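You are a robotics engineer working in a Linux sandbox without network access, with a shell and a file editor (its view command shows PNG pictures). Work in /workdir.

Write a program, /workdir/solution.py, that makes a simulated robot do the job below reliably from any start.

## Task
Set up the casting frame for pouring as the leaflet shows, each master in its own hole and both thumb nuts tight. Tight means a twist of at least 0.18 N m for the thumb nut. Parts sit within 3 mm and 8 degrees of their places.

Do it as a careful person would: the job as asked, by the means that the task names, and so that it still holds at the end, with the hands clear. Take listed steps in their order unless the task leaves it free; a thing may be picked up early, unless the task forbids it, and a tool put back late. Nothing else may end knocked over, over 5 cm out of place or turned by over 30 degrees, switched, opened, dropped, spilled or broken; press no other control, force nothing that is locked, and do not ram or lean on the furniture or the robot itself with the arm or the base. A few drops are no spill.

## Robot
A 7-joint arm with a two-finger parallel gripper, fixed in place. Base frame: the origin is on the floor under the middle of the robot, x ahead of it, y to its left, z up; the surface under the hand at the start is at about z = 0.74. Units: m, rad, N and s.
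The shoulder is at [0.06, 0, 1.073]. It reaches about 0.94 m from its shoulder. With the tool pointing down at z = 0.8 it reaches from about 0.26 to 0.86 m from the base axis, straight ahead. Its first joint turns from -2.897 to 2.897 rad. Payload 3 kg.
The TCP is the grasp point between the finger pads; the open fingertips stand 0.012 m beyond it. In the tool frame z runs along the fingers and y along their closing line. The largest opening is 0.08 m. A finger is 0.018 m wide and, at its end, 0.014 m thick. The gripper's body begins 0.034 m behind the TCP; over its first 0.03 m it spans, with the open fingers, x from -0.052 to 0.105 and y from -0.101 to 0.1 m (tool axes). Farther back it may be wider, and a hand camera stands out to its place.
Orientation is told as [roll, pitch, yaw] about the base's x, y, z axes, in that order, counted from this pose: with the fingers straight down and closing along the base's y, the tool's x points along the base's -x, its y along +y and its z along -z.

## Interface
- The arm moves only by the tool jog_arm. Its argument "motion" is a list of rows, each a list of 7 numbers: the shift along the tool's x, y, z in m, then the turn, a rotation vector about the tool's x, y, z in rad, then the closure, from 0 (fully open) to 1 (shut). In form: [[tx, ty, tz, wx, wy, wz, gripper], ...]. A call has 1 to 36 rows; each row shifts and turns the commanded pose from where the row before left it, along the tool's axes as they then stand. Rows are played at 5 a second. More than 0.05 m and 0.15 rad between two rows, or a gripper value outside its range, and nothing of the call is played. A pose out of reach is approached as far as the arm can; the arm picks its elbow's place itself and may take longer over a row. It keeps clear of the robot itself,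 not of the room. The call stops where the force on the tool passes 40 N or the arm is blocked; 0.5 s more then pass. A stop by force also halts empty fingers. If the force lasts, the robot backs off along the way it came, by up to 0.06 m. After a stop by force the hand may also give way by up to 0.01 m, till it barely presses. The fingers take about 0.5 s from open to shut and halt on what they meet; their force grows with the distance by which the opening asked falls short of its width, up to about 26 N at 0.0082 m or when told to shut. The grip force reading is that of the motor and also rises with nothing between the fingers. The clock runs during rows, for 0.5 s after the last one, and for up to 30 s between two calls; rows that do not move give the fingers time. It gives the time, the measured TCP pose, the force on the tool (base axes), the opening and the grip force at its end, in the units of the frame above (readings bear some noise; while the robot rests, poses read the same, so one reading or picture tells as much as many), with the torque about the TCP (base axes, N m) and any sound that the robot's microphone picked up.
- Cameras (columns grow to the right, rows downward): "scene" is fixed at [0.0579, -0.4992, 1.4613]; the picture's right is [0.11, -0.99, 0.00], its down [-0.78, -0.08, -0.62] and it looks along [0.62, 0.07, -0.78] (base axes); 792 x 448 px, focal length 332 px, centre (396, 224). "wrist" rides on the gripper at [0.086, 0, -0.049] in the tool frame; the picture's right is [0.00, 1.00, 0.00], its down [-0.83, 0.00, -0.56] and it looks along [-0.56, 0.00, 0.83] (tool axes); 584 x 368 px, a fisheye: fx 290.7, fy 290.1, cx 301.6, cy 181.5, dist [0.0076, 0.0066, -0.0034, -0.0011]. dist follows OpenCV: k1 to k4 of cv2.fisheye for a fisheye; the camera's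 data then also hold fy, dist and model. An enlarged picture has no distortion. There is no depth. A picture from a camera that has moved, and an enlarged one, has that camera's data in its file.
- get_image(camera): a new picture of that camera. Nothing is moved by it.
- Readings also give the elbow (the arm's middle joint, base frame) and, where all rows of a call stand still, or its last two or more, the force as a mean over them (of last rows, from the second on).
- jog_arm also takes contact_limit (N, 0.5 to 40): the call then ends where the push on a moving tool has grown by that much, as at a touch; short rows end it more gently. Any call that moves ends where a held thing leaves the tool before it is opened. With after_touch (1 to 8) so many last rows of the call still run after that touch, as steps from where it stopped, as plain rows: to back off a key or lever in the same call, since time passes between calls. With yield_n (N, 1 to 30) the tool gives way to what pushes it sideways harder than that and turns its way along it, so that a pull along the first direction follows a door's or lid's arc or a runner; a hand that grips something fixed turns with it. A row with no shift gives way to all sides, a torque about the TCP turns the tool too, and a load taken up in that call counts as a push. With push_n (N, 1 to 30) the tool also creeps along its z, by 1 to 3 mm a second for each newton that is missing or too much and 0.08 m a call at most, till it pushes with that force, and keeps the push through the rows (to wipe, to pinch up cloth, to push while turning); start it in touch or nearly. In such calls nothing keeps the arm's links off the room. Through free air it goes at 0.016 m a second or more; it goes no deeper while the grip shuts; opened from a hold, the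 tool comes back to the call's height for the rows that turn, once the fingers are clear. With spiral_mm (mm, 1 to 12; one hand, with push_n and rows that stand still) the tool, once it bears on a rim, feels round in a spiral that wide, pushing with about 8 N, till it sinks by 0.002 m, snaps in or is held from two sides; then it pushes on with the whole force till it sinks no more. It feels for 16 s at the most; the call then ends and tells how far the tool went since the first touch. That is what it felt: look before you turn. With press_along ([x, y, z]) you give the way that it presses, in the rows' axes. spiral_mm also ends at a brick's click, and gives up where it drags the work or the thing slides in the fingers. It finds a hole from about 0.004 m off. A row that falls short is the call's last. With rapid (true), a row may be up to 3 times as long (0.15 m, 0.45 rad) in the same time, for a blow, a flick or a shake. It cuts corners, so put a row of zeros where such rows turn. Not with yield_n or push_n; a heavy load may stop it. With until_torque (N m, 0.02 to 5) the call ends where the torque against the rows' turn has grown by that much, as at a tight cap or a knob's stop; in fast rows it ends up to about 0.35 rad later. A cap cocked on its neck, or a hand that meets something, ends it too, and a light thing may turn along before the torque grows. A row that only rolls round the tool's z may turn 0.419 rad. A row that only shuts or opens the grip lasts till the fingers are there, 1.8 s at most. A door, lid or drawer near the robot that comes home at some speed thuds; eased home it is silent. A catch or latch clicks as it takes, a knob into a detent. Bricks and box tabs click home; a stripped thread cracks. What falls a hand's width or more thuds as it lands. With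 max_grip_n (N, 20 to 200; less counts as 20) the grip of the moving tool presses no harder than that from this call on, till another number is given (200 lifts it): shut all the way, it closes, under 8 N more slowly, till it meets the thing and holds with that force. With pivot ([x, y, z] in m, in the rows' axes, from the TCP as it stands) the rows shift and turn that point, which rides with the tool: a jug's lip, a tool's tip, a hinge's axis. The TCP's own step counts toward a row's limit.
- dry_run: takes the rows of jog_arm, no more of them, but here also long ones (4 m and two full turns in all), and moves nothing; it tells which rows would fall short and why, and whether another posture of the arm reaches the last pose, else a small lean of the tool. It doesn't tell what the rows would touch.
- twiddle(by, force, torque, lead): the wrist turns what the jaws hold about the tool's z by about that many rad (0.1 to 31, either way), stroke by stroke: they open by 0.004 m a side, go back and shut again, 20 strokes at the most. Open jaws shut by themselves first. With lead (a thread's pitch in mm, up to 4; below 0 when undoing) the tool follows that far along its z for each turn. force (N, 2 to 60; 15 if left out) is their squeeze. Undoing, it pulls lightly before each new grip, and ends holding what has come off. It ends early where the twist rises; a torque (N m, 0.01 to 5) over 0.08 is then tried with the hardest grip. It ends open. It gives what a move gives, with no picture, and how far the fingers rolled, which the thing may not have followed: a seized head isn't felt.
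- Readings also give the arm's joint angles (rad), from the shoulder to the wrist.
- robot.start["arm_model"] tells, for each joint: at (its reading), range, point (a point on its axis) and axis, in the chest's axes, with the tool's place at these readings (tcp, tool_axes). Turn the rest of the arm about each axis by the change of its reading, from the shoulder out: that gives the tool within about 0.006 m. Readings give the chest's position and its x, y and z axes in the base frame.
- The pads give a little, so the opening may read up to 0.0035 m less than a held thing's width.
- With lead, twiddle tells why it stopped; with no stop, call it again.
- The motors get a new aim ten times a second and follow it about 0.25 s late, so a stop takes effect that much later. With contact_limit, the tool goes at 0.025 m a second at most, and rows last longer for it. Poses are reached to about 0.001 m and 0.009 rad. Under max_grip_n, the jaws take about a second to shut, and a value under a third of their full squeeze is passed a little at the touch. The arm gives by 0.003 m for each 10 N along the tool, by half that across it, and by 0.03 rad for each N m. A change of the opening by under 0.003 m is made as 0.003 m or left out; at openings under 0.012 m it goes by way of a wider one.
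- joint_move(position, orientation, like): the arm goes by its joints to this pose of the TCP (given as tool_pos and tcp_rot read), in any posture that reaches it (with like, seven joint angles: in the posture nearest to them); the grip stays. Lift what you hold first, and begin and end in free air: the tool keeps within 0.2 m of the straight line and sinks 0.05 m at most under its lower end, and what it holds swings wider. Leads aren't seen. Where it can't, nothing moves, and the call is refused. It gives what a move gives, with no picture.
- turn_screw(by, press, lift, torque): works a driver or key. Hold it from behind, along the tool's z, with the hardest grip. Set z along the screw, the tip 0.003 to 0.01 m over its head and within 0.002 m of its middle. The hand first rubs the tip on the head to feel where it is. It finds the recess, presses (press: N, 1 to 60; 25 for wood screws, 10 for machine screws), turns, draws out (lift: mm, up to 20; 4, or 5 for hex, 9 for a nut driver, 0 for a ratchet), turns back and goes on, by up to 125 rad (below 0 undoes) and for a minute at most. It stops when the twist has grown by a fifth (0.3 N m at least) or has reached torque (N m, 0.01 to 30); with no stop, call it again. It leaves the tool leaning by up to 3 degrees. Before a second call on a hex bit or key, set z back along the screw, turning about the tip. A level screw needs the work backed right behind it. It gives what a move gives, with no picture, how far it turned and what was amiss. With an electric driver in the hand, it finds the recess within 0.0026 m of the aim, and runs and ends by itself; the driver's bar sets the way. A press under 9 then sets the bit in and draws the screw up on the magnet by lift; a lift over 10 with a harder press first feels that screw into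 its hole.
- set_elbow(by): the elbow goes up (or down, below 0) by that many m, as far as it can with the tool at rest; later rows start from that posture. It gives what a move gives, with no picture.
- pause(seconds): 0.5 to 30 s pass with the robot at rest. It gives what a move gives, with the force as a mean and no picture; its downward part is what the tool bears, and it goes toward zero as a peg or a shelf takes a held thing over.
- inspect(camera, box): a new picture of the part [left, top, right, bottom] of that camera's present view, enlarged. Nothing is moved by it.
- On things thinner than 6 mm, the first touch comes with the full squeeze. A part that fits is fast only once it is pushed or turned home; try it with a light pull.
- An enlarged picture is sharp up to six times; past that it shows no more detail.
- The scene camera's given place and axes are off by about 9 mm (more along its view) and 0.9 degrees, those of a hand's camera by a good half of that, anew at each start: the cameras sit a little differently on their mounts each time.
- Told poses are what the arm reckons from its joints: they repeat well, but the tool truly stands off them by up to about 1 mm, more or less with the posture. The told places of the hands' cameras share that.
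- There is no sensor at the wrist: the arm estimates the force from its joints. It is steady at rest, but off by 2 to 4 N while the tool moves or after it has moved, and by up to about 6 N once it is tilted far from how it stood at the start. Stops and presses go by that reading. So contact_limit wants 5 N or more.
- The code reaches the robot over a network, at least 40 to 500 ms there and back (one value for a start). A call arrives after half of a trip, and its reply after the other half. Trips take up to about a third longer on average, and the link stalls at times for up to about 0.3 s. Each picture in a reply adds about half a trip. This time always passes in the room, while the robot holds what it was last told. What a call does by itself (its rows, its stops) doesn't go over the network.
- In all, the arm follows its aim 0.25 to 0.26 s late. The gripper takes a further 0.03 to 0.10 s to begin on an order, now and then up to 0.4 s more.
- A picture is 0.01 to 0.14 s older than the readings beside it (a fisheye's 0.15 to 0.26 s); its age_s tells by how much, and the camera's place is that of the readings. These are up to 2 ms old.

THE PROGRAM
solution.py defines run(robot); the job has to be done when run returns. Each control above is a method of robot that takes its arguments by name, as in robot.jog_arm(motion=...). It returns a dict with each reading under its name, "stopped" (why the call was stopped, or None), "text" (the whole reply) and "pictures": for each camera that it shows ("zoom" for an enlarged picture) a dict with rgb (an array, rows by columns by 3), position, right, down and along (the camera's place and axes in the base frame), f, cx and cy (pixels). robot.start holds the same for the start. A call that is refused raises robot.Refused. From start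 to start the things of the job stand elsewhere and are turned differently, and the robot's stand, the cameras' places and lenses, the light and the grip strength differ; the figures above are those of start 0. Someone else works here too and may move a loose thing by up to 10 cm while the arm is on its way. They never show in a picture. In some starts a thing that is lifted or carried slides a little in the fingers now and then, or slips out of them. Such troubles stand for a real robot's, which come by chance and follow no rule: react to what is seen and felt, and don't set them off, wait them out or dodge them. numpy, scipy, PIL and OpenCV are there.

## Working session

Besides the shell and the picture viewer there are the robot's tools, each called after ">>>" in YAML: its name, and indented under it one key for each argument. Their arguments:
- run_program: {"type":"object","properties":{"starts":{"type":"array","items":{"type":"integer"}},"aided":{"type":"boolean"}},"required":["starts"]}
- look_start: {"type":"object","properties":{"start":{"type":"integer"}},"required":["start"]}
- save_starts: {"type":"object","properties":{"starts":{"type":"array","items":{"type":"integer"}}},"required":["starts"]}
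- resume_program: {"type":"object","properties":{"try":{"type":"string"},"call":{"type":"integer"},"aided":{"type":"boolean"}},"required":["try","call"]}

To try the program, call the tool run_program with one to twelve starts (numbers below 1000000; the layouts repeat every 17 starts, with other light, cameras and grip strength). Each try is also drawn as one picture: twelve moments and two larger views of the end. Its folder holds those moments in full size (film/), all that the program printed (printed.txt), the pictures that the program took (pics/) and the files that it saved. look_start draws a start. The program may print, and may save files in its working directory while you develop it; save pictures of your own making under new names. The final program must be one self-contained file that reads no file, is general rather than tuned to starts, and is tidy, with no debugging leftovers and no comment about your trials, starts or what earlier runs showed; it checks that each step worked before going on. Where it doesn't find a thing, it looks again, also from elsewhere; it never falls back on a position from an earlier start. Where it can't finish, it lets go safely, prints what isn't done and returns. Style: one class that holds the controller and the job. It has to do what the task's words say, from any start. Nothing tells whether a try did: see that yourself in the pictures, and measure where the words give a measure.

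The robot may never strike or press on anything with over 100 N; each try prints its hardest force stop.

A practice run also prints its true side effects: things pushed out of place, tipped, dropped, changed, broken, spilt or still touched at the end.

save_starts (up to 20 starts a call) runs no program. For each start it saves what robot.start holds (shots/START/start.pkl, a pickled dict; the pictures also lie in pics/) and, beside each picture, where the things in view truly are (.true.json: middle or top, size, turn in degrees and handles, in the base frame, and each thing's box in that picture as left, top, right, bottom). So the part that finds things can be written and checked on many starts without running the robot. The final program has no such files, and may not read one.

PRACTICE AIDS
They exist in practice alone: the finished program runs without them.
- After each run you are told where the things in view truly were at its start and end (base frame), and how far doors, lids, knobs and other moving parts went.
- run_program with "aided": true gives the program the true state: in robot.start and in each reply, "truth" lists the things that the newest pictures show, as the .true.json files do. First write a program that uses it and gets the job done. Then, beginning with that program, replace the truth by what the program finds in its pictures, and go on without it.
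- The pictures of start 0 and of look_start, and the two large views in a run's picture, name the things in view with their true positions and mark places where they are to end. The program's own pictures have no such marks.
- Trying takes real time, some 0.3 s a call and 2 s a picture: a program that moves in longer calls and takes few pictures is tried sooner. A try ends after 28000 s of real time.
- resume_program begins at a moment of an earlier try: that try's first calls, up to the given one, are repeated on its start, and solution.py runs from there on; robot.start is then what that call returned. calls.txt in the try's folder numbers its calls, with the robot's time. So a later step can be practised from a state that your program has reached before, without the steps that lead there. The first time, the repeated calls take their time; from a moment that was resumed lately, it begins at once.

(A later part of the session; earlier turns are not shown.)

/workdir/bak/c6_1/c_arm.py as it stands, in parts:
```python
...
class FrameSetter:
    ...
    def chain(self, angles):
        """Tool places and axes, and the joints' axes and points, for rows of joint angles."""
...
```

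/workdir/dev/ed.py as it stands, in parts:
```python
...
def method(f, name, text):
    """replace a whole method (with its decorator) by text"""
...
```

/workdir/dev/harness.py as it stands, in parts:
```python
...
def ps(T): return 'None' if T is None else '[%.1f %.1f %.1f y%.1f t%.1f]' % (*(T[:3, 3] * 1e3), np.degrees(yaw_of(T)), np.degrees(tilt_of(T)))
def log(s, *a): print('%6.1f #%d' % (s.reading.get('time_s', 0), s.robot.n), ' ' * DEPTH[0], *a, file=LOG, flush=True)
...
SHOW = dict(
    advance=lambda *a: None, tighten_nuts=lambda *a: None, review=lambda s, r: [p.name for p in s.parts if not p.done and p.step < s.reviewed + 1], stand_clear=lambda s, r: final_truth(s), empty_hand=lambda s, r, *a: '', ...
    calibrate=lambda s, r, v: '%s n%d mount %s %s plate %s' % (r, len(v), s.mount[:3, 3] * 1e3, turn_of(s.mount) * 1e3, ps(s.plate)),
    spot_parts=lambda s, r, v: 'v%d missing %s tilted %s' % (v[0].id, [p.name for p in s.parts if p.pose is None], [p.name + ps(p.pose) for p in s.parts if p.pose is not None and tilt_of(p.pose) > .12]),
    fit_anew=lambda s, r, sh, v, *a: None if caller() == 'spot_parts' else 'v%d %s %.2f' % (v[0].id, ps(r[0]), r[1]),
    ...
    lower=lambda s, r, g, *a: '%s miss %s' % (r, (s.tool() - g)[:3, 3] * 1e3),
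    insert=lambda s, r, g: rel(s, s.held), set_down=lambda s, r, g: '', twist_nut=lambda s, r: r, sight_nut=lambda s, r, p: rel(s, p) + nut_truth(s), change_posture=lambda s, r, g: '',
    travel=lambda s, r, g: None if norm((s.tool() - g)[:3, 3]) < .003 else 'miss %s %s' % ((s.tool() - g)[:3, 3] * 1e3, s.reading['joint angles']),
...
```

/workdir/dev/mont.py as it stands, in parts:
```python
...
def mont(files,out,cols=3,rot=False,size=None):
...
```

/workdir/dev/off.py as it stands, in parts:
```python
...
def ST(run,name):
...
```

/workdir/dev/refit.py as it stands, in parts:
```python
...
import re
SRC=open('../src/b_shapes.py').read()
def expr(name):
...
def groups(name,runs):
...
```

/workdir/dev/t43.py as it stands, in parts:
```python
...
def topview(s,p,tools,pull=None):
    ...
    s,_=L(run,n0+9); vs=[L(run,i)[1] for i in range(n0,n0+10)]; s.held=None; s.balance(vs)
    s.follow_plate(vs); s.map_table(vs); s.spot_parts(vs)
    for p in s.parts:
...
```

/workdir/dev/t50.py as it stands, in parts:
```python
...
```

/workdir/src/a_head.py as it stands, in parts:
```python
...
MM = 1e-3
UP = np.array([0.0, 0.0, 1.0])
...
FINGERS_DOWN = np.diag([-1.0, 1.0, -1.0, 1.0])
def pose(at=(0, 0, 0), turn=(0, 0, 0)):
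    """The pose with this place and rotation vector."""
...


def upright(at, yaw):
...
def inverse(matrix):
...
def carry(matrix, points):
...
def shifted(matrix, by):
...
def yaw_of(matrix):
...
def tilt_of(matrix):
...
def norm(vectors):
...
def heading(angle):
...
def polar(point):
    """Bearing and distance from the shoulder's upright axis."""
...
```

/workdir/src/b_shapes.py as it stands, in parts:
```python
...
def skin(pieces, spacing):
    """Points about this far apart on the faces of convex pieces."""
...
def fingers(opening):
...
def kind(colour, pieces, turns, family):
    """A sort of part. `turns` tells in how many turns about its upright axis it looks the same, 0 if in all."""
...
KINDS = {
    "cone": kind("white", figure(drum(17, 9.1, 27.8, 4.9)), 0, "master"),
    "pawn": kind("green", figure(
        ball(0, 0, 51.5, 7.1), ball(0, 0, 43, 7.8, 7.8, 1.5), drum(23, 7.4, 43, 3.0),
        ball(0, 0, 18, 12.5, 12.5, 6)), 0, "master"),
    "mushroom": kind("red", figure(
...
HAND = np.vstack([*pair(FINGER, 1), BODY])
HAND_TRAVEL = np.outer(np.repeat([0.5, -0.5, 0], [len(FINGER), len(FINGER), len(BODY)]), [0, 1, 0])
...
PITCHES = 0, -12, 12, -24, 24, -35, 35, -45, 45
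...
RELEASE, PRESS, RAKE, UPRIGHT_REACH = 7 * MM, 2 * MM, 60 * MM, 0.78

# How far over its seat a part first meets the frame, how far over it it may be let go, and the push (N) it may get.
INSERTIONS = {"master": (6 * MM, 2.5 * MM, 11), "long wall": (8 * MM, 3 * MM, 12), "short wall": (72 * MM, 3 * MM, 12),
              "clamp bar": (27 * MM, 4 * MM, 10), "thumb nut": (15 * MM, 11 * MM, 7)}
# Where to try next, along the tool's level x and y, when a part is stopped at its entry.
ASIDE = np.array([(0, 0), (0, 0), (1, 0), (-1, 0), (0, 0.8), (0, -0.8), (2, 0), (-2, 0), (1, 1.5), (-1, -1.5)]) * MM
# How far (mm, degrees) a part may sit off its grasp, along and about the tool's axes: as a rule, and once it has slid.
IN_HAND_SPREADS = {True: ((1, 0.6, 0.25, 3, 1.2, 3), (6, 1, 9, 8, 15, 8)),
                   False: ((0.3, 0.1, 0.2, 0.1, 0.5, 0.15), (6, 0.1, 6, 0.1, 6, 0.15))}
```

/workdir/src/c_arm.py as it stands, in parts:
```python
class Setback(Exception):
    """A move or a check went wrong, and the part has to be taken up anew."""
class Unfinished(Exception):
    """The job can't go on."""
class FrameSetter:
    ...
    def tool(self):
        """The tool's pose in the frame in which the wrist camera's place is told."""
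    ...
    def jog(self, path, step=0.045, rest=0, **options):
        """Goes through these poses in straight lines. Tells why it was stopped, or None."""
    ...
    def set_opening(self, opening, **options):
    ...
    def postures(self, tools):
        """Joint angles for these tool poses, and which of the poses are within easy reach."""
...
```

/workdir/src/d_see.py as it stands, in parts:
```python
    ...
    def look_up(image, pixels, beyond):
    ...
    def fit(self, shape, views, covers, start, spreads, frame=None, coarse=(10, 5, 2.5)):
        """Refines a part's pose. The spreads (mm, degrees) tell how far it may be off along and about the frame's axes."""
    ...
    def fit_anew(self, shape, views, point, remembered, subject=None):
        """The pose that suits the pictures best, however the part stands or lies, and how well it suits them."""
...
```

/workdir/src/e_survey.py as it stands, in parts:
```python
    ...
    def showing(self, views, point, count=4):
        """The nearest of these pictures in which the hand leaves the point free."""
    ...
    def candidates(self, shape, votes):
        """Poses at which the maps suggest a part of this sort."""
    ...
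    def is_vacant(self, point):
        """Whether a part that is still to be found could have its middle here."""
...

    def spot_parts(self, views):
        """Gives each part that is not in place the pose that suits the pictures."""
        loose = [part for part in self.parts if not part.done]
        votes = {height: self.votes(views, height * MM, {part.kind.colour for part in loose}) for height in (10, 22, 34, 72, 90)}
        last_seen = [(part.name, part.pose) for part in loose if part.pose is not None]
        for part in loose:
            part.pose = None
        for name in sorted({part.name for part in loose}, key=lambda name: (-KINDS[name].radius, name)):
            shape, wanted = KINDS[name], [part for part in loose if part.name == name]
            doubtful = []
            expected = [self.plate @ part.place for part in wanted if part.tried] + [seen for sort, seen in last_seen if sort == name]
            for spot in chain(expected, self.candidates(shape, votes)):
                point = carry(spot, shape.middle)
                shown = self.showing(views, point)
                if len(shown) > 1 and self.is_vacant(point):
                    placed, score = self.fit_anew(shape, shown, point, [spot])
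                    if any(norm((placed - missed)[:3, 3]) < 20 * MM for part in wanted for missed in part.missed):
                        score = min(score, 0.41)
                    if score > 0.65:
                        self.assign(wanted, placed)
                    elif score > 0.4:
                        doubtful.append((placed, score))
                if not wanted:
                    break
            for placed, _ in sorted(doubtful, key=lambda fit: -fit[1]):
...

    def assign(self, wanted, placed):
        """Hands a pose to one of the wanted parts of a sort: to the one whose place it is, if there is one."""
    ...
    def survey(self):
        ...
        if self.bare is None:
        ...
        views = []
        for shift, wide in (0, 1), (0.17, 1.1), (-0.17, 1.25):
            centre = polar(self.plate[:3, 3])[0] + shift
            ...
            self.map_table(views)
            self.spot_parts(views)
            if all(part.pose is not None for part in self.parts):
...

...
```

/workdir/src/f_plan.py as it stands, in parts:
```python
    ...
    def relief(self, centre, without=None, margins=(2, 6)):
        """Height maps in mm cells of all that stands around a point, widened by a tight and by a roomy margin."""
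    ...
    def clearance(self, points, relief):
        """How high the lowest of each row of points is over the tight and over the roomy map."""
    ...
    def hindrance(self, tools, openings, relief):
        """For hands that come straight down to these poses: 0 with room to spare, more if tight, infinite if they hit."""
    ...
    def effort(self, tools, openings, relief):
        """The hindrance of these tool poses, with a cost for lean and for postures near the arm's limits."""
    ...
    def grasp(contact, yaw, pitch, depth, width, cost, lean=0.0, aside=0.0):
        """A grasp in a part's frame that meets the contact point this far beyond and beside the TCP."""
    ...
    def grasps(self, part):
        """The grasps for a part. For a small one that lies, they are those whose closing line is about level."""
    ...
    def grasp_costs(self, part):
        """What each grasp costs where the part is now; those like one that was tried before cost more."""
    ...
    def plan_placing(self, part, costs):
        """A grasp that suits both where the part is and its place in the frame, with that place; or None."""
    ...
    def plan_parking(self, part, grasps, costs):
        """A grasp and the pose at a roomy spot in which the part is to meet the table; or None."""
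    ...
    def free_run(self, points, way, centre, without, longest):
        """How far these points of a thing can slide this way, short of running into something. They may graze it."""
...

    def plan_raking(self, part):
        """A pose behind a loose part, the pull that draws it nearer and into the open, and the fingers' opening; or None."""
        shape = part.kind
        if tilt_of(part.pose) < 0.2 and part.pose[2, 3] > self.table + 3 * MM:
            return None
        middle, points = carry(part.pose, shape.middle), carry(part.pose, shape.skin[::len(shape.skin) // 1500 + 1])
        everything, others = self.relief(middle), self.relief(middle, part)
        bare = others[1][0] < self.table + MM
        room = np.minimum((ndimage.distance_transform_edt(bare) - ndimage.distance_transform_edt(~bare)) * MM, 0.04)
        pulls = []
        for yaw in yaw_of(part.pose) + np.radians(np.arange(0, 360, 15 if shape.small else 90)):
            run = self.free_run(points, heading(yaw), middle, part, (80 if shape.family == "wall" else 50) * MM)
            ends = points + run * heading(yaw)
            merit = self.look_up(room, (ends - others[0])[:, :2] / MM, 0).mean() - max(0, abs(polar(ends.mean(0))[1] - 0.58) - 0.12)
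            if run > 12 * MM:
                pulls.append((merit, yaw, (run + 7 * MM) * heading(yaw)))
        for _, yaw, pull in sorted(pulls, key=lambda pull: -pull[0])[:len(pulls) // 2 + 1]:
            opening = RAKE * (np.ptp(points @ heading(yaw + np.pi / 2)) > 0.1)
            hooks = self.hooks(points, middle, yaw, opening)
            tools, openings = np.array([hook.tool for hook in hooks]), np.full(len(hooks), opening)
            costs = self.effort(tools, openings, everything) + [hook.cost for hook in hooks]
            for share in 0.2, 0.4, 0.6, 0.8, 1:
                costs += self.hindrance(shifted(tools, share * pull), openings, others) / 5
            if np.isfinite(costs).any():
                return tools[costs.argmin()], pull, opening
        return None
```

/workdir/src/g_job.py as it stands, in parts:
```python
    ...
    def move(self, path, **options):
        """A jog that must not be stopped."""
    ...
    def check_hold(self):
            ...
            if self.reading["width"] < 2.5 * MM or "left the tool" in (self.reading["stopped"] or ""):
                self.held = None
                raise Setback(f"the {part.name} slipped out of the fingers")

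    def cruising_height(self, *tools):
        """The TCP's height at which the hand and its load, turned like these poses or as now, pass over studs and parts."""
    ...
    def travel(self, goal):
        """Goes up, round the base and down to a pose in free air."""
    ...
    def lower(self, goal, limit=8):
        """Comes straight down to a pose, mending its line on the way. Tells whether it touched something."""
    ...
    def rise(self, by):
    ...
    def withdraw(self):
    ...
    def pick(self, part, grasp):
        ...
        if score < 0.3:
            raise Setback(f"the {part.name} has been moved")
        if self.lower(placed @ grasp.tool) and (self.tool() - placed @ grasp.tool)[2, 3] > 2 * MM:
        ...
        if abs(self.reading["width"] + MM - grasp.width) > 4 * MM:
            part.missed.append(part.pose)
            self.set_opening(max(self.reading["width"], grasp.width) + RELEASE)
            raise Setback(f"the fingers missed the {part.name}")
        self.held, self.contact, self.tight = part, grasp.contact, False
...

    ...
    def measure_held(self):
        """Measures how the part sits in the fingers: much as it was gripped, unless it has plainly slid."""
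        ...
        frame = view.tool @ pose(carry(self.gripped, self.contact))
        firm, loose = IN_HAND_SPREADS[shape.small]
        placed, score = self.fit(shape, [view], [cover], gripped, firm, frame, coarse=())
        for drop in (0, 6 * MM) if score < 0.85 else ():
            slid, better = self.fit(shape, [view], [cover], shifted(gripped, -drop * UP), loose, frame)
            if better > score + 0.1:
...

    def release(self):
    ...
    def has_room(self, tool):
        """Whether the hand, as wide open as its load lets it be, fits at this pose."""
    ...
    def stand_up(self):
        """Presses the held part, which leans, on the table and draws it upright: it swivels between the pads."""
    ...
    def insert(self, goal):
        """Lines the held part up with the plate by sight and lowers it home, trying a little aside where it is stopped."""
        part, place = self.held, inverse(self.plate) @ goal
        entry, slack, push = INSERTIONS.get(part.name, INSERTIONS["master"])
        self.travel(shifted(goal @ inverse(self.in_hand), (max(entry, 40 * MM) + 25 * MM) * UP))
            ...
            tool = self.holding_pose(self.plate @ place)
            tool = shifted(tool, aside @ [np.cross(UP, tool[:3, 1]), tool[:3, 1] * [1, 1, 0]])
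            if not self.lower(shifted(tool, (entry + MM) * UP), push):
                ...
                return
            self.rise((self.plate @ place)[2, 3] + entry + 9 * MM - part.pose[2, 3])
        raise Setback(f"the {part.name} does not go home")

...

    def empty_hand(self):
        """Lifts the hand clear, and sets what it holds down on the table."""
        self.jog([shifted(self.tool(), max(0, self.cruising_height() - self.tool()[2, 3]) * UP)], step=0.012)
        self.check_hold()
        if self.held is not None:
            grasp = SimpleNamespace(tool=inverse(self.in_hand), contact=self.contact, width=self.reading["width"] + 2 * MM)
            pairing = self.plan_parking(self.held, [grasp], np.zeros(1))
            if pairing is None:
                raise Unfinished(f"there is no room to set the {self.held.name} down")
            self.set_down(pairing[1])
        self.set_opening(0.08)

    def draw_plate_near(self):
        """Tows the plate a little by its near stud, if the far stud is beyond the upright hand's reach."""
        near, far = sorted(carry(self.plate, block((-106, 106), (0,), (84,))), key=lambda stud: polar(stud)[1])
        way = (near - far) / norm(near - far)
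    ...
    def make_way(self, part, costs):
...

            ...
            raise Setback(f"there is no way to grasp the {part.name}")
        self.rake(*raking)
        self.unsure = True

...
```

```bash
cd /workdir/dev; cat > t51.py <<'E'
from t50 import *
import t43
t43.__dict__.update({k:v for k,v in globals().items() if k not in t43.__dict__})
s=ST('021_start5','0156_plan'); p=s.parts[8]; print(ps(p.pose), p.pose[:3,:3], s.table)
G=s.grasps(p); c=s.grasp_costs(p); print(np.isfinite(c).sum())
edge=[g for g in G if g.width>0.05]
tools=np.array([p.pose@g.tool for g in edge]); rel=s.relief(p.pose[:3,3])
print([round(t[2,2],2) for t in tools])
print(s.hindrance(tools,np.full(len(tools),.08),rel), s.postures(tools)[1])
for t in tools:
    if t[2,2]<0:
        P=carry(t,HAND+0.08*HAND_TRAVEL); print(np.array(s.clearance(P,rel))*1e3, (P[:,2].min()-s.table)*1e3)
print(s.plan_raking(p))
cv2.imwrite('../m.png',t43.topview(s,p,[(t,0.08) for t in tools if t[2,2]<0][:1]))
E
python3 t51.py
```

```text
[714.3 250.1 743.3 y73.3 t89.9] [[ 0.29 -0.    0.96]
 [ 0.96  0.   -0.29]
 [-0.    1.    0.  ]] 0.7401789699754512
0
[np.float64(-1.0), np.float64(1.0), np.float64(1.0), np.float64(-1.0), np.float64(-1.0), np.float64(1.0), np.float64(1.0), np.float64(-1.0), np.float64(-1.0), np.float64(1.0), np.float64(1.0), np.float64(-1.0), np.float64(-1.0), np.float64(1.0), np.float64(1.0), np.float64(-1.0), np.float64(-1.0), np.float64(1.0), np.float64(1.0), np.float64(-1.0)]
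[inf inf inf inf inf inf inf inf inf inf inf inf inf inf inf inf inf inf inf inf] [ True False False  True  True False False  True  True False False  True  True False False  True  True False False  True]
[-32.29 -32.31] 1.4664726014598228
[-32.29 -32.31] 1.4664726014598228
[-32.34 -32.35] 1.475336421612461
[-32.34 -32.35] 1.475336421612461
[-32.19 -32.22] 1.4576087813071847
[-32.19 -32.22] 1.4576087813071847
[-32.34 -32.35] 1.484200241765099
[-32.34 -32.35] 1.484200241765099
[-30.12 -32.11] 1.4487449611545467
[-30.12 -32.11] 1.4487449611545467
None
```

View /workdir/m.png

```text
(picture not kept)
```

```bash
cd /workdir; cat dev/ed.py; cat dev/x_exp.py; cat dev/layouts.py | head -20; mkdir -p bak/c9_0 && cp src/*.py bak/c9_0/; grep -h "is_home" runs/0{17,18,19,20}*/log.txt | wc -l; for f in runs/0{16,17,18,19,20}*/log.txt; do grep -A0 "stand_clear" $f | grep "long wall" | cut -c1-330; done
```

```text
import re
def sub(f, a, b, n=1):
    p='/workdir/src/'+f; t=open(p).read()
    assert t.count(a)>=1, (f,a)
    assert n==0 or t.count(a)==n, (f,a,t.count(a))
    open(p,'w').write(t.replace(a,b))
def method(f, name, text):
    """replace a whole method (with its decorator) by text"""
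    p='/workdir/src/'+f; t=open(p).read()
    m=re.search(r'(    @staticmethod\n)?    def %s\(.*?(?=\n\n    (?:def |@|# ----)|\n\n\ndef |\n?\Z)'%name, t, re.S)
    assert m,(f,name)
    new=t[:m.start()]+text.strip('\n')+t[m.end():]
    if not text.strip(): new=t[:m.start()].rstrip('\n')+t[m.end():]
    open(p,'w').write(new)

def layout_of(s):
    t = [t for t in s.robot.start['truth'] if 'plate' in t['name']][0]
    return min(LAYOUTS, key=lambda k: norm(np.array(LAYOUTS[k][:2]) - t['centre'][:2]) + abs(LAYOUTS[k][2] - t['yaw']) * 1e-3)
EXP = SimpleNamespace(skip=(), drop={}, tighten=True, over=0.0)
def proceed_some(self):
    if self.unsure:
        self.empty_hand(); self.survey(); self.unsure = False
    part = next((part for part in self.parts if not part.done and part.kind.family not in EXP.skip and part.name not in EXP.skip and getattr(part, 'noway', 0) < 2 and part.moves < 12), None)
    if part is None and not EXP.tighten: return True
    progress = len(STEPS) + self.tight if part is None else part.step
    if progress > max(self.reviewed, 2 * ('master' in EXP.skip)):
        self.review(); self.reviewed = progress
    elif part is not None:
        try: self.advance(part)
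        except Setback as e:
            part.noway = getattr(part, 'noway', 0) + ('no way' in str(e)); raise
    elif not self.tight: self.tighten_nuts()
    else: return True
    return False
Dev.proceed = proceed_some
plain_insert = Dev.insert
def dropping_insert(self, goal):
    part = self.held; k = [p is part for p in self.parts].index(True)
    if EXP.drop.get(k) is not None:
        row = EXP.drop.pop(k); inner = self.robot.r.jog_arm; log(self, 'DROPPING', part.name, 'in row', row)
        class Loose:
            Refused = self.robot.Refused
            def jog_arm(_, motion, **kw):
                at = min(row, len(motion) - 3); motion = [list(r) for r in motion[:at + 2]]
                for r in motion[at:]: r[6] = 0.0
                return inner(motion=motion, **kw)
        real, self.robot.r = self.robot.r, Loose()
        check, self.check_hold = self.check_hold, lambda: (_ for _ in ()).throw(KeyError())
        try: plain_insert(self, goal)
        except KeyError: pass
        self.robot.r = real; del self.check_hold
        self.set_opening(0); self.check_hold()
    return plain_insert(self, goal)
Dev.insert = dropping_insert
MOST_SETBACKS, MOST_MOVES = 25, 14
def main(s):
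    vars(EXP).update(PLANS.get(layout_of(s), {})); log(s, 'EXP', layout_of(s), EXP)
    s.work()
LAYOUTS = {0: [0.638, -0.043, -88.0], 1: [0.633, -0.095, -99.0], 2: [0.754, -0.118, 0.0], 3: [0.615, -0.086, -95.0], 4: [0.703, 0.005, 91.0], 5: [0.662, 0.012, -90.0], 6: [0.667, -0.075, -91.0], 7: [0.656, -0.209, -94.0], 8: [0.532, 0.5, -42.0], 9: [0.7, -0.129, -86.0], 10: [0.66, 0.015, -90.0], 11: [0.65, 0.17, -93.0], 12: [0.646, -0.008, -82.0], 13: [0.676, -0.02, 1.0], 14: [0.67, -0.035, -89.0], 15: [0.625, -0.065, -9.0], 16: [0.464, 0.54, -38.0]}
251
2953.6 #1732  stand_clear long wall [-0.4 2.0 0.2 y0.0 t2.1] long wall [-0.4 1.6 0.9 y0.1 t1.2] short wall [-0.1 2.4 -0.2 y0.1 t1.5] short wall [0.2 -1.5 0.3 y-0.1 t1.0] clamp bar [0.4 0.2 0.1 y0.1 t0.5] thumb nut [-2.8 -3.0 0.8 y-0.0 t0.5] thumb nut [-3.2 3.9 0.4 y0.0 t0.4]
3603.9 #1594  stand_clear long wall [-0.2 -1.1 0.9 y0.0 t0.3] long wall [0.2 -2.2 1.0 y0.1 t1.6] short wall [0.1 0.4 0.3 y0.0 t0.2] short wall [0.1 -0.8 -0.1 y-0.2 t0.4] clamp bar [-0.2 -0.1 0.5 y0.1 t0.2] thumb nut [-0.8 -1.2 0.8 y-0.0 t0.3] thumb nut [-2.1 6.2 0.4 y0.0 t0.3]
1801.2 #1036  stand_clear long wall [-0.4 -0.1 0.5 y0.1 t0.3] long wall [-0.5 0.2 0.9 y0.1 t0.5] short wall [0.1 0.7 -0.1 y0.1 t0.0] short wall [0.2 -0.0 -0.4 y-0.1 t0.2] clamp bar [-0.3 -0.1 0.3 y0.0 t0.3] thumb nut [2.7 0.3 7.7 y-0.0 t0.7]
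8362.4 #5295  stand_clear long wall [-0.6 -0.3 -0.2 y0.1 t0.1] long wall [-0.3 0.1 0.1 y0.1 t0.4] short wall [-0.3 0.8 -0.7 y0.0 t0.3] short wall [0.1 0.2 -0.8 y0.1 t0.3] clamp bar [-0.4 0.2 -0.2 y0.2 t0.2] thumb nut [-2.5 3.7 0.3 y0.0 t0.4] thumb nut [-2.8 3.0 0.3 y-0.0 t0.2]
8442.4 #5354  stand_clear long wall [-0.6 -0.3 -0.2 y0.1 t0.1] long wall [-0.3 0.1 0.1 y0.1 t0.4] short wall [-0.3 0.8 -0.7 y0.0 t0.3] short wall [0.1 0.2 -0.8 y0.1 t0.3] clamp bar [-0.4 0.2 -0.2 y0.2 t0.2] thumb nut [-3.3 4.5 0.7 y-0.0 t0.1] thumb nut [-3.6 4.0 0.2 y-0.0 t0.4]
1026.4 #453  stand_clear long wall [0.1 -0.1 0.3 y0.1 t0.0]
1981.4 #819  stand_clear long wall [-1.0 0.4 0.4 y0.1 t0.2]
2070.3 #1091  stand_clear long wall [-0.6 -0.5 -0.1 y0.1 t0.1] long wall [-0.5 0.3 0.1 y0.0 t0.1] short wall [-0.3 0.6 1.1 y0.0 t1.0] short wall [0.4 -0.1 0.3 y0.4 t0.3] clamp bar [-0.6 0.1 -0.2 y0.2 t0.3] thumb nut [-0.3 -0.4 0.0 y0.0 t2.9] thumb nut [-3.7 2.4 0.9 y-0.0 t0.5]
1765.0 #869  stand_clear long wall [0.1 0.5 0.2 y-0.0 t0.1] long wall [0.2 -4.3 1.8 y-0.0 t3.9] short wall [0.0 0.4 0.0 y0.1 t0.2] short wall [0.5 -0.6 -0.8 y0.1 t0.3] clamp bar [0.4 0.4 -0.2 y0.1 t0.9] thumb nut [0.4 0.2 -0.5 y0.0 t0.3] thumb nut [-0.4 -0.1 0.3 y0.0 t1.0]
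1842.2 #902  stand_clear long wall [-0.7 -1.0 0.7 y0.0 t0.4] long wall [-0.5 0.2 0.7 y-0.0 t0.2] short wall [-0.0 0.6 0.3 y0.2 t0.6] short wall [-0.1 -1.5 -0.2 y0.0 t1.1] clamp bar [-0.4 -0.0 0.3 y0.1 t1.5] thumb nut [-0.4 -0.0 0.3 y-0.0 t0.6] thumb nut [-3.6 -1.3 0.2 y0.0 t0.4]
2098.0 #979  stand_clear long wall [-0.9 0.4 1.2 y-0.1 t0.8] long wall [-0.9 1.2 1.4 y0.0 t0.8] short wall [0.5 0.6 0.0 y0.1 t0.4] short wall [-0.1 -1.2 0.7 y-0.1 t0.1] clamp bar [0.8 -0.6 1.1 y0.2 t0.6] thumb nut [0.3 -0.9 1.0 y0.0 t0.8] thumb nut [-0.1 -0.8 1.0 y0.0 t0.5]
```

```bash
cd /workdir; python3 - <<'E'
import glob,re,collections
import numpy as np
D=collections.defaultdict(list)
for f in sorted(glob.glob('runs/0[12]*/log.txt')):
    cur=None
    for l in open(f):
        m=re.search(r'===== (.*?)( move|$)',l)
        if m: cur=m.group(1).strip()
        m=re.search(r'is_home (\w+) \[(\S+) (\S+) (\S+) y(\S+) t(\S+)\]',l)
        if m and cur!='review': D[cur].append((f[5:17],m.group(1),*map(float,m.groups()[1:])))
for k in ('long wall','short wall','clamp bar'):
    print(k)
    for r in D[k]: print('  ',r)
E
```

```text
long wall
   ('016_start0/l', 'True', -0.7, 0.5, 0.4, 0.1, 0.6)
   ('016_start0/l', 'True', -0.7, 0.6, 0.5, 0.2, 0.4)
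   ('016_start1/l', 'True', 0.7, -0.4, 0.9, 0.0, 0.5)
   ('016_start1/l', 'True', 1.3, -0.4, 1.2, -0.1, 0.4)
   ('016_start2/l', 'True', 0.3, -0.2, 0.5, 0.1, 0.2)
   ('016_start2/l', 'True', -0.1, 0.5, 1.1, 0.0, 0.5)
   ('017_start2/l', 'True', 0.4, -0.9, 0.2, 0.1, 0.2)
   ('017_start2/l', 'True', -0.3, 0.2, 0.3, 0.1, 0.5)
   ('018_start5/l', 'False', 0.4, 0.2, 0.9, 0.0, 5.0)
   ('018_start5/l', 'False', 1.1, -0.1, 1.1, 0.0, 5.5)
   ('018_start5/l', 'True', 0.1, -0.1, 0.3, 0.1, 0.0)
   ('019_start5/l', 'True', -1.1, 0.2, 0.7, 0.1, 0.3)
   ('020_start200', 'True', 0.9, -0.2, 0.5, 0.1, 0.1)
   ('020_start200', 'True', -0.1, 0.1, 0.3, -0.0, 0.2)
   ('020_start201', 'True', -0.1, 0.5, -0.2, 0.1, 0.1)
   ('020_start201', 'True', -0.9, -0.7, 0.8, 0.1, 0.3)
   ('020_start202', 'True', 0.5, -0.0, 0.4, 0.0, 0.3)
   ('020_start202', 'True', 1.2, 0.3, 0.3, -0.0, 0.5)
   ('020_start203', 'False', 0.5, 0.2, 1.5, 0.2, 5.5)
   ('020_start203', 'True', 0.5, 0.1, 1.3, 0.0, 0.6)
   ('020_start203', 'True', 1.1, 1.1, 1.4, 0.1, 0.6)
   ('020_start203', 'False', 0.2, 16.6, 3.2, 0.0, 14.7)
   ('020_start203', 'True', -0.5, 0.7, 1.5, 0.1, 1.4)
   ('020_start203', 'True', 0.2, 1.6, 1.6, -0.0, 2.1)
   ('020_start203', 'True', -0.1, 0.9, 1.4, 0.2, 0.5)
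   ('020_start203', 'False', 0.5, 18.9, 3.6, -0.1, 16.4)
   ('020_start203', 'True', -0.9, 0.4, 1.2, -0.1, 0.8)
   ('020_start203', 'True', -0.9, 1.2, 1.4, 0.0, 0.8)
   ('021_start9/l', 'True', -0.1, -0.1, 0.3, 0.0, 0.2)
   ('021_start9/l', 'True', -1.1, -0.7, 0.4, 0.1, 0.3)
short wall
   ('016_start0/l', 'True', -0.3, 0.1, -0.1, -0.2, 0.0)
   ('016_start0/l', 'True', -1.9, -2.1, -0.3, 0.6, 1.2)
   ('016_start1/l', 'True', 0.2, -1.2, -0.1, 0.1, 1.2)
   ('016_start1/l', 'True', -1.3, 0.7, -0.0, 0.3, 0.4)
   ('016_start2/l', 'True', -0.4, 1.1, 0.1, -0.2, 0.6)
   ('016_start2/l', 'True', 0.5, -0.9, 0.1, -0.1, 0.2)
   ('017_start2/l', 'True', -0.6, 0.9, -0.6, 0.0, 0.6)
   ('017_start2/l', 'True', 0.6, 0.5, -0.4, 0.3, 0.3)
   ('020_start200', 'True', 0.5, -0.3, 0.5, 0.3, 0.3)
   ('020_start200', 'True', 0.6, -0.3, -0.3, 0.3, 0.4)
   ('020_start201', 'True', 0.4, 0.6, 0.1, 0.3, 0.3)
   ('020_start201', 'True', 0.4, 0.0, 0.2, -0.0, 0.1)
   ('020_start202', 'True', -0.5, 0.9, -0.2, -0.2, 0.3)
   ('020_start202', 'True', 0.5, -2.6, -0.1, -0.0, 1.0)
   ('020_start203', 'True', 0.4, 0.2, 0.0, 0.0, 0.6)
   ('020_start203', 'True', -0.6, -1.2, 0.3, 0.1, 0.2)
   ('021_start5/l', 'False', -2.3, -0.1, -0.1, -0.3, 5.8)
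   ('021_start5/l', 'True', 0.7, -0.2, -0.3, 0.1, 0.5)
   ('021_start5/l', 'True', -0.6, -0.7, -0.2, -0.2, 0.1)
   ('021_start9/l', 'True', 0.7, 0.5, -0.3, -0.1, 0.1)
   ('021_start9/l', 'True', -0.1, 2.9, -0.3, 0.2, 1.6)
clamp bar
   ('016_start0/l', 'True', 0.5, 0.2, 0.3, 0.2, 0.4)
   ('016_start1/l', 'True', 0.1, 0.2, 0.5, 0.1, 0.4)
   ('016_start2/l', 'True', -0.3, -0.5, 0.4, 0.0, 1.2)
   ('017_start2/l', 'True', 0.7, -0.0, 0.3, 0.2, 0.1)
   ('020_start200', 'True', -0.6, -0.2, 0.5, -0.0, 0.3)
   ('020_start201', 'True', 0.5, 1.2, 0.3, 0.1, 0.3)
   ('020_start202', 'True', -0.3, -0.1, 0.5, -0.0, 0.9)
   ('020_start203', 'True', 1.7, 0.7, 1.0, -0.1, 0.7)
   ('021_start5/l', 'True', 0.4, 0.4, 0.3, -0.0, 1.5)
```

```bash
cd /workdir; ls dev/x_* ; for f in dev/x_res*; do echo "## $f"; cat $f; done | head -60; ls runs | tail -12; sed -n 120,130p runs/021_start5/calls.txt | cut -c1-150
```

```text
dev/x_all.py
dev/x_exp.py
dev/x_nuts.py
## dev/x_res*
017_start2
017_start7
018_start5
018_start8
019_start5
019_start8
020_start200
020_start201
020_start202
020_start203
021_start5
021_start9
120 304.8 s jog_arm
121 305.2 s inspect
122 309.6 s jog_arm
123 309.9 s inspect
124 314.2 s jog_arm
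125 314.6 s inspect
126 318.8 s jog_arm
127 319.2 s inspect
128 323.6 s jog_arm
129 324.0 s inspect
130 328.3 s jog_armcat: 'dev/x_res*': No such file or directory
```

```bash
cd /workdir; cat dev/x_nuts.py; python3 - <<'E'
import sys; sys.path.insert(0,'/workdir/dev'); from ed import *
sub('b_shapes.py','''# How far over its seat a part first meets the frame, how far over it it may be let go, and the push (N) it may get.
INSERTIONS = {"master": (6 * MM, 2.5 * MM, 11), "long wall": (8 * MM, 3 * MM, 12), "short wall": (72 * MM, 3 * MM, 12),
              "clamp bar": (27 * MM, 4 * MM, 10), "thumb nut": (15 * MM, 11 * MM, 7)}
# Where to try next, along the tool's level x and y, when a part is stopped at its entry.
ASIDE = np.array([(0, 0), (0, 0), (1, 0), (-1, 0), (0, 0.8), (0, -0.8), (2, 0), (-2, 0), (1, 1.5), (-1, -1.5)]) * MM
# How far (mm, degrees) a part may sit off its grasp, along and about the tool's axes: as a rule, and once it has slid.
IN_HAND_SPREADS = {True: ((1, 0.6, 0.25, 3, 1.2, 3), (6, 1, 9, 8, 15, 8)),
                   False: ((0.3, 0.1, 0.2, 0.1, 0.5, 0.15), (6, 0.1, 6, 0.1, 6, 0.15))}''',
'''# How far over its seat a part first meets the frame, how far over it it may be let go, the push (N) that it may get,
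# and the stride in which it feels lengthwise for its entry. The camera hardly sees a wall or the bar slide in the fingers.
INSERTIONS = {"master": (6 * MM, 2.5 * MM, 11, 1), "long wall": (8 * MM, 5.5 * MM, 12, 0), "short wall": (72 * MM, 40 * MM, 12, 2.7),
              "clamp bar": (27 * MM, 14 * MM, 10, 2.7), "thumb nut": (15 * MM, 11 * MM, 7, 1)}
# Where to try next when a part is stopped at its entry: in strides along the tool's level x, and in mm along its y.
ASIDE = np.array([(0, 0), (0, 0), (1, 0), (-1, 0), (0, 0.8), (0, -0.8), (2, 0), (-2, 0), (1, 1.5), (-1, -1.5)]) * MM
# How far (mm, degrees) a part may sit off its grasp, along and about the tool's axes.
SMALL_IN_HAND, SLID_IN_HAND, FLAT_IN_HAND = (1, 0.6, 0.25, 3, 1.2, 3), (6, 1, 9, 8, 15, 8), (0.3, 0.1, 0.2, 0.1, 0.5, 0.15)''')
sub('g_job.py','''        firm, loose = IN_HAND_SPREADS[shape.small]
        placed, score = self.fit(shape, [view], [cover], gripped, firm, frame, coarse=())
        for drop in (0, 6 * MM) if score < 0.85 else ():
            slid, better = self.fit(shape, [view], [cover], shifted(gripped, -drop * UP), loose, frame)''',
'''        placed, score = self.fit(shape, [view], [cover], gripped, SMALL_IN_HAND if shape.small else FLAT_IN_HAND, frame, coarse=())
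        for drop in (0, 6 * MM) if shape.small and score < 0.85 else ():
            slid, better = self.fit(shape, [view], [cover], shifted(gripped, -drop * UP), SLID_IN_HAND, frame)''')
sub('g_job.py','entry, slack, push = INSERTIONS','entry, slack, push, stride = INSERTIONS')
sub('g_job.py','aside @ [np.cross(UP, tool[:3, 1]), tool','aside @ [stride * np.cross(UP, tool[:3, 1]), tool')
sub('g_job.py','self.rise((self.plate @ place)[2, 3] + entry + 9 * MM - part.pose[2, 3])','self.rise(max(8 * MM, (self.plate @ place)[2, 3] + entry + 9 * MM - part.pose[2, 3]))')
E
```

```text
def proceed_nomasters(self):
    if self.unsure:
        self.empty_hand(); self.survey(); self.unsure = False
    part = next((part for part in self.parts if not part.done and part.kind.family != 'master'), None)
    progress = len(STEPS) + self.tight if part is None else part.step
    if progress > max(self.reviewed, 2):
        self.review(); self.reviewed = progress
    elif part is not None: self.advance(part)
    elif not self.tight: self.tighten_nuts()
    else: return True
    return False
Dev.proceed = proceed_nomasters
def fine_twist(self):
    centred = self.tool(); rolled = lambda angle: [centred @ upright((0, 0, 0), angle)]
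    out = []
    self.move(rolled(-1.0), rest=2); out.append(self.reading['wrist_torque'][2])
    for a in -0.93, -0.86, -0.79:
        self.move(rolled(a), rest=2); out.append(self.reading['wrist_torque'][2])
    self.set_opening(0, max_grip_n=200); self.jog([], rest=2); out.append(self.reading['wrist_torque'][2]); log(self, 'idle', out, 'grip', self.reading['finger_force'], self.reading['width']); out = []
    for a in np.arange(-0.7, 0.5, 0.12):
        self.jog(rolled(a), step=5 * MM, rest=2); out.append(self.reading['wrist_torque'][2])
    self.set_opening(NUT_OPENING); self.jog([], rest=2); log(self, 'turn', out, 'open', self.reading['wrist_torque'][2]); self.move(rolled(0))
def main(s):
    s.work()
    for nut in [p for p in s.parts if p.kind.family == 'nut' and p.done]:
        s.straddle(nut); fine_twist(s); s.sight_nut(nut)
    s.stand_clear()
```

```bash
cd /workdir; python3 - <<'E'
import sys; sys.path.insert(0,'/workdir/dev'); from ed import *
method('e_survey.py','spot_parts','''
    def spot_parts(self, views, least):
        """Gives each part that is not in place the pose that suits the pictures, if that has at least this score.

        Failing a better one, a part is taken to be where it was last seen, unless it has been missed there.
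        """
        loose = [part for part in self.parts if not part.done]
        votes = {height: self.votes(views, height * MM, {part.kind.colour for part in loose}) for height in (10, 22, 34, 72, 90)}
        last_seen = [(part.name, part.pose) for part in loose if part.pose is not None]
        for part in loose:
            part.pose = None
        for name in sorted({part.name for part in loose}, key=lambda name: (-KINDS[name].radius, name)):
            shape, wanted = KINDS[name], [part for part in loose if part.name == name]
            missed = [spot for part in wanted for spot in part.missed]
            doubtful = [(seen, 0.5) for sort, seen in last_seen if sort == name]
            expected = [self.plate @ part.place for part in wanted if part.tried] + [seen for seen, _ in doubtful]
            for spot in chain(expected, self.candidates(shape, votes)):
                point = carry(spot, shape.middle)
                shown = self.showing(views, point)
                if len(shown) > 1 and self.is_vacant(point):
                    placed, score = self.fit_anew(shape, shown, point, [spot])
                    if any(norm((placed - spot)[:3, 3]) < 20 * MM for spot in missed):
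                        score = min(score, 0.4)
                    if score > 0.65:
                        self.assign(wanted, placed)
                    elif score >= least:
                        doubtful.append((placed, score))
                if not wanted:
                    break
            for placed, _ in sorted(doubtful, key=lambda fit: -fit[1]):
                self.assign(wanted, placed)
''')
sub('e_survey.py','for shift, wide in (0, 1), (0.17, 1.1), (-0.17, 1.25):','for shift, wide, least in (0, 1, 0.42), (0.17, 1.1, 0.42), (-0.17, 1.25, 0.35):')
sub('e_survey.py','self.spot_parts(views)','self.spot_parts(views, least)')
sub('e_survey.py','''            part.missed.append(part.pose)
            raise Setback(f"the {part.name} is not where it was")
        part.pose = placed''','''            self.lose(part, "is not where it was")
        part.pose = placed

    @staticmethod
    def lose(part, how):
        part.missed.append(part.pose)
        part.pose = None
        raise Setback(f"the {part.name} {how}")''')
sub('e_survey.py','''        Failing a better one, a part is taken to be where it was last seen, unless it has been missed there.''','''        Failing a better one, a part is taken to be where it was last seen. Places where it was missed count least.''')
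sub('g_job.py','''                self.held = None
                raise Setback(f"the {part.name} slipped out of the fingers")''','''                self.held = part.pose = None
                raise Setback(f"the {part.name} slipped out of the fingers")''')
sub('g_job.py','''            raise Setback(f"the {part.name} has been moved")''','''            self.lose(part, "has been moved")''')
sub('g_job.py','''            part.missed.append(part.pose)
            self.set_opening(max(self.reading["width"], grasp.width) + RELEASE)
            raise Setback(f"the fingers missed the {part.name}")''','''            self.set_opening(max(self.reading["width"], grasp.width) + RELEASE)
            self.lose(part, "is not between the fingers as it should be")''')
E
grep -n "lose(" src/*.py
```

```text
src/e_survey.py:265:            self.lose(part, "is not where it was")
src/e_survey.py:269:    def lose(part, how):
src/g_job.py:96:            self.lose(part, "has been moved")
src/g_job.py:104:            self.lose(part, "is not between the fingers as it should be")
```

```bash
cd /workdir; python3 - <<'E'
import sys; sys.path.insert(0,'/workdir/dev'); from ed import *
sub('e_survey.py','''            missed = [spot for part in wanted for spot in part.missed]
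''','')
sub('e_survey.py','''            doubtful = [(seen, 0.5) for sort''','''            misses = [missed for part in wanted for missed in part.missed]
            doubtful = [(seen, 0.5) for sort''')
sub('e_survey.py','any(norm((placed - spot)[:3, 3]) < 20 * MM for spot in missed)','any(norm((placed - missed)[:3, 3]) < 20 * MM for missed in misses)')
method('f_plan.py','hooks','''
    def hooks(self, points, middle, yaw, opening, lowest):
        """Poses of the fingers just behind these points of a thing, from which they would draw it along a heading."""
        along, across, height = carry(inverse(upright((*middle[:2], self.table), yaw)), points).T
        hooks = []
        for aside, lift, pitch in product(np.arange(-120, 121, 15) * MM if opening else [0], np.arange(lowest, height.max(), 4 * MM),
                                          np.radians(PITCHES[::2])):
            met = (np.abs(across - aside) < opening / 2 + 14 * MM) & (height > lift + 2 * MM)
            if met.any():
                behind = ((height - lift) * np.tan(pitch) - along)[met].max() + 7 * MM
                edge = carry(upright((*middle[:2], self.table), yaw), (-behind, aside, lift))
                hooks += [self.grasp(edge, yaw + turn, side * pitch, 12 * MM, opening, 20 * abs(aside) + 80 * lift, aside=side * 9 * MM)
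                          for side, turn in ((1, 0), (-1, np.pi))]
        return hooks

    def presses(self, part):
        """Poses of the parted fingertips just over the face of a wall that lies."""
        choices = product(np.arange(-45, 46, 15) * MM * part.kind.radius / 0.095, (6 * MM, 10 * MM, 14 * MM),
                          np.arange(8) * np.pi / 4, np.radians(PITCHES[::2]))
        return [self.grasp(carry(part.pose, part.kind.middle + [x, 0, 0]) + lift * UP, yaw_of(part.pose) + yaw, pitch, 12 * MM,
                           RAKE / 2, 30 * abs(x) + 20 * lift + 0.3 * abs(np.sin(yaw - np.pi / 2))) for x, lift, yaw, pitch in choices]
''')
method('f_plan.py','plan_raking','''
    def plan_raking(self, part):
        """A pose of the fingers and a pull that draws a loose part nearer and into the open; or None.

        A wall that lies is drawn by pressing on it. The bar on its side is hooked high, so that it tips over.
        """
        shape = part.kind
        if tilt_of(part.pose) < 0.2 and part.pose[2, 3] > self.table + 3 * MM:
            return None
        on_side = not shape.small and abs(part.pose[2, 1]) > 0.7
        flat, tipping = on_side and shape.family == "wall", on_side and shape.family == "bar"
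        middle, points = carry(part.pose, shape.middle), carry(part.pose, shape.skin[::len(shape.skin) // 1500 + 1])
        everything, others = self.relief(middle), self.relief(middle, part)
        bare = others[1][0] < self.table + MM
        room = np.minimum((ndimage.distance_transform_edt(bare) - ndimage.distance_transform_edt(~bare)) * MM, 0.1 if flat else 0.04)
        pulls = []
        for yaw in yaw_of(part.pose) + np.radians((90, 270) if tipping else np.arange(0, 360, 15 if shape.small or flat else 90)):
            run = self.free_run(points, heading(yaw), middle, part, (130 if flat else 50) * MM)
            ends = points + run * heading(yaw)
            merit = self.look_up(room, (ends - others[0])[:, :2] / MM, 0).mean() - max(0, abs(polar(ends.mean(0))[1] - 0.58) - 0.12)
            if run > 12 * MM:
                pulls.append((merit, yaw, (run + 7 * MM * (not flat)) * heading(yaw)))
        for _, yaw, pull in sorted(pulls, key=lambda pull: -pull[0])[:len(pulls) // 2 + 1]:
            opening = RAKE * (np.ptp(points @ heading(yaw + np.pi / 2)) > 0.1)
            hooks = self.presses(part) if flat else self.hooks(points, middle, yaw, opening, (14 if tipping else 3) * MM)
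            tools, openings = np.array([hook.tool for hook in hooks]), np.array([hook.width for hook in hooks])
            costs = self.effort(tools, openings, everything) + [hook.cost for hook in hooks]
            for share in 0.2, 0.4, 0.6, 0.8, 1:
                costs += self.hindrance(shifted(tools, share * pull), openings, others) / 5
            if np.isfinite(costs).any():
                return tools[costs.argmin()], pull, openings[0], flat
        return None
''')
method('g_job.py','rake','''
    def rake(self, tool, pull, opening, pressing=False):
        """Sets the fingers down at a pose and draws what stands before them, or what they press on, along the table."""
        self.set_opening(opening)
        self.travel(shifted(tool, 60 * MM * UP))
        touched = self.lower(tool)
        if pressing:
            if not touched:
                self.jog([shifted(tool, -15 * MM * UP)], step=MM, contact_limit=6)
            self.jog([shifted(self.tool(), pull)], step=4 * MM, push_n=10, press_along=(-tool[2, :3]).tolist())
        elif touched:
            raise Setback("the hand met something on its way down")
        else:
            self.jog([shifted(tool, pull)], step=4 * MM, contact_limit=25)
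            self.move([shifted(self.tool(), -5 * MM * pull / norm(pull))], step=2 * MM)
        self.withdraw()
''')
sub('g_job.py','''        self.rake(*raking)
        self.unsure = True''','''        self.rake(*raking)
        part.pose, self.unsure = shifted(part.pose, raking[1]), True''')
method('g_job.py','set_down','''
    def set_down(self, goal, checked=True):
        """Puts the held part on the table."""
        self.travel(shifted(goal @ inverse(self.in_hand), 30 * MM * UP))
        if checked:
            self.measure_held()
        tool = goal @ inverse(self.in_hand)
        if checked and not self.has_room(tool):
            raise Setback(f"the hand has no room with the {self.held.name} as it is held")
        if not self.lower(shifted(tool, 3 * MM * UP)):
            self.jog([shifted(tool, -4 * MM * UP)], step=0.7 * MM, contact_limit=5)
        if self.held.kind.small and 0.1 < tilt_of(goal) < 0.7:
            self.stand_up()
        self.release()
''')
method('g_job.py','empty_hand','''
    def empty_hand(self):
        """Lifts the hand clear, and sets what it holds down on the table, even if the fingers get there first."""
        self.jog([shifted(self.tool(), max(0, self.cruising_height() - self.tool()[2, 3]) * UP)], step=0.012)
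        self.check_hold()
        for short in (2 * MM, 8 * MM, 20 * MM) if self.held is not None else ():
            grasp = SimpleNamespace(tool=inverse(self.in_hand) @ pose(-short * UP), contact=self.contact, width=self.reading["width"] + 2 * MM)
            pairing = self.plan_parking(self.held, [grasp], np.zeros(1))
            if pairing:
                self.set_down(pairing[1], checked=False)
                break
        if self.held is not None:
            raise Unfinished(f"there is no room to set the {self.held.name} down")
        self.set_opening(0.08)
''')
E
cd dev; sed -i 's/rake=lambda s, r, t, p, o:/rake=lambda s, r, t, p, *o:/; s/spot_parts=lambda s, r, v:/spot_parts=lambda s, r, v, least:/' harness.py; sed -i 's/s.spot_parts(vs)/s.spot_parts(vs,0.42)/' t*.py
cat > t51.py <<'E'
from t43 import *
ims=[]
for st in ('0088_plan','0125_plan','0156_plan'):
    s=ST('021_start5',st); p=s.parts[8]
    for k in range(4):
        t0=time.time(); costs=s.grasp_costs(p); r=s.plan_parking(p,s.grasps(p),costs)
        if r:
            print('park',r[0].contact*1e3,ps(r[1]),ps(r[1]@r[0].tool@FINGERS_DOWN),'%.0fs'%(time.time()-t0)); ims.append(topview(s,p,[(p.pose@r[0].tool,r[0].width)]))
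            p.pose=r[1]; costs=s.grasp_costs(p); r=s.plan_placing(p,costs); print('place',r and (r[0].contact*1e3,ps(p.pose@r[0].tool@FINGERS_DOWN),ps(r[0].tool@FINGERS_DOWN)))
            if not r:
                r=s.plan_parking(p,s.grasps(p),costs); print('park2',r and (r[0].contact*1e3,ps(p.pose@r[0].tool@FINGERS_DOWN),ps(r[0].tool@FINGERS_DOWN),ps(r[1])))
            break
        r=s.plan_raking(p); print('rake',r and (ps(r[0]@FINGERS_DOWN),r[1]*1e3,r[2:]),'%.0fs'%(time.time()-t0))
        ims.append(topview(s,p,[(r[0],r[2])] if r else [],r and r[1]))
        if not r: break
        p.pose=shifted(p.pose,r[1])
mont(ims,'../m.png',3,False,450)
s=ST('021_start9','0455'); p=s.held
grasp = SimpleNamespace(tool=inverse(s.in_hand) @ pose(-2*MM * UP), contact=s.contact, width=0.0217); print(ps(s.plan_parking(p,[grasp],np.zeros(1))[1]))
E
python3 t51.py
```

```text
rake ('[760.2 236.9 773.7 y-16.7 t0.0]', array([-11.99,   0.35,   0.  ]), (np.float64(0.03), True)) 2s
rake ('[748.2 237.3 777.7 y-16.7 t0.0]', array([13.41, -4.02,  0.  ]), (np.float64(0.03), True)) 2s
rake ('[761.6 233.3 773.7 y-16.7 t0.0]', array([-11.49,   3.45,   0.  ]), (np.float64(0.03), True)) 2s
rake ('[750.2 236.7 777.7 y-16.7 t0.0]', array([ 0.65, 21.99,  0.  ]), (np.float64(0.03), True)) 2s
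rake ('[748.6 239.6 765.4 y28.3 t0.0]', array([ 37.41, 124.5 ,   0.  ]), (np.float64(0.03), True)) 2s
rake ('[783.7 364.9 765.2 y163.3 t12.0]', array([ -37.41, -124.5 ,    0.  ]), (np.float64(0.03), True)) 2s
rake ('[748.6 239.6 765.4 y28.3 t0.0]', array([ 37.41, 124.5 ,   0.  ]), (np.float64(0.03), True)) 2s
rake ('[783.7 364.9 765.2 y163.3 t12.0]', array([ -37.41, -124.5 ,    0.  ]), (np.float64(0.03), True)) 2s
rake ('[748.7 239.7 765.3 y28.3 t0.0]', array([ 12.34, -13.11,   0.  ]), (np.float64(0.03), True)) 2s
rake ('[761.1 226.6 765.3 y28.3 t0.0]', array([-11.49,   3.46,   0.  ]), (np.float64(0.03), True)) 2s
rake ('[749.6 230.1 765.3 y28.3 t0.0]', array([ 0.36, 11.99,  0.  ]), (np.float64(0.03), True)) 2s
rake ('[749.9 242.1 765.3 y28.3 t0.0]', array([  2.75, -11.68,   0.  ]), (np.float64(0.03), True)) 2s
[492.0 218.0 738.6 y-135.0 t0.0]
```

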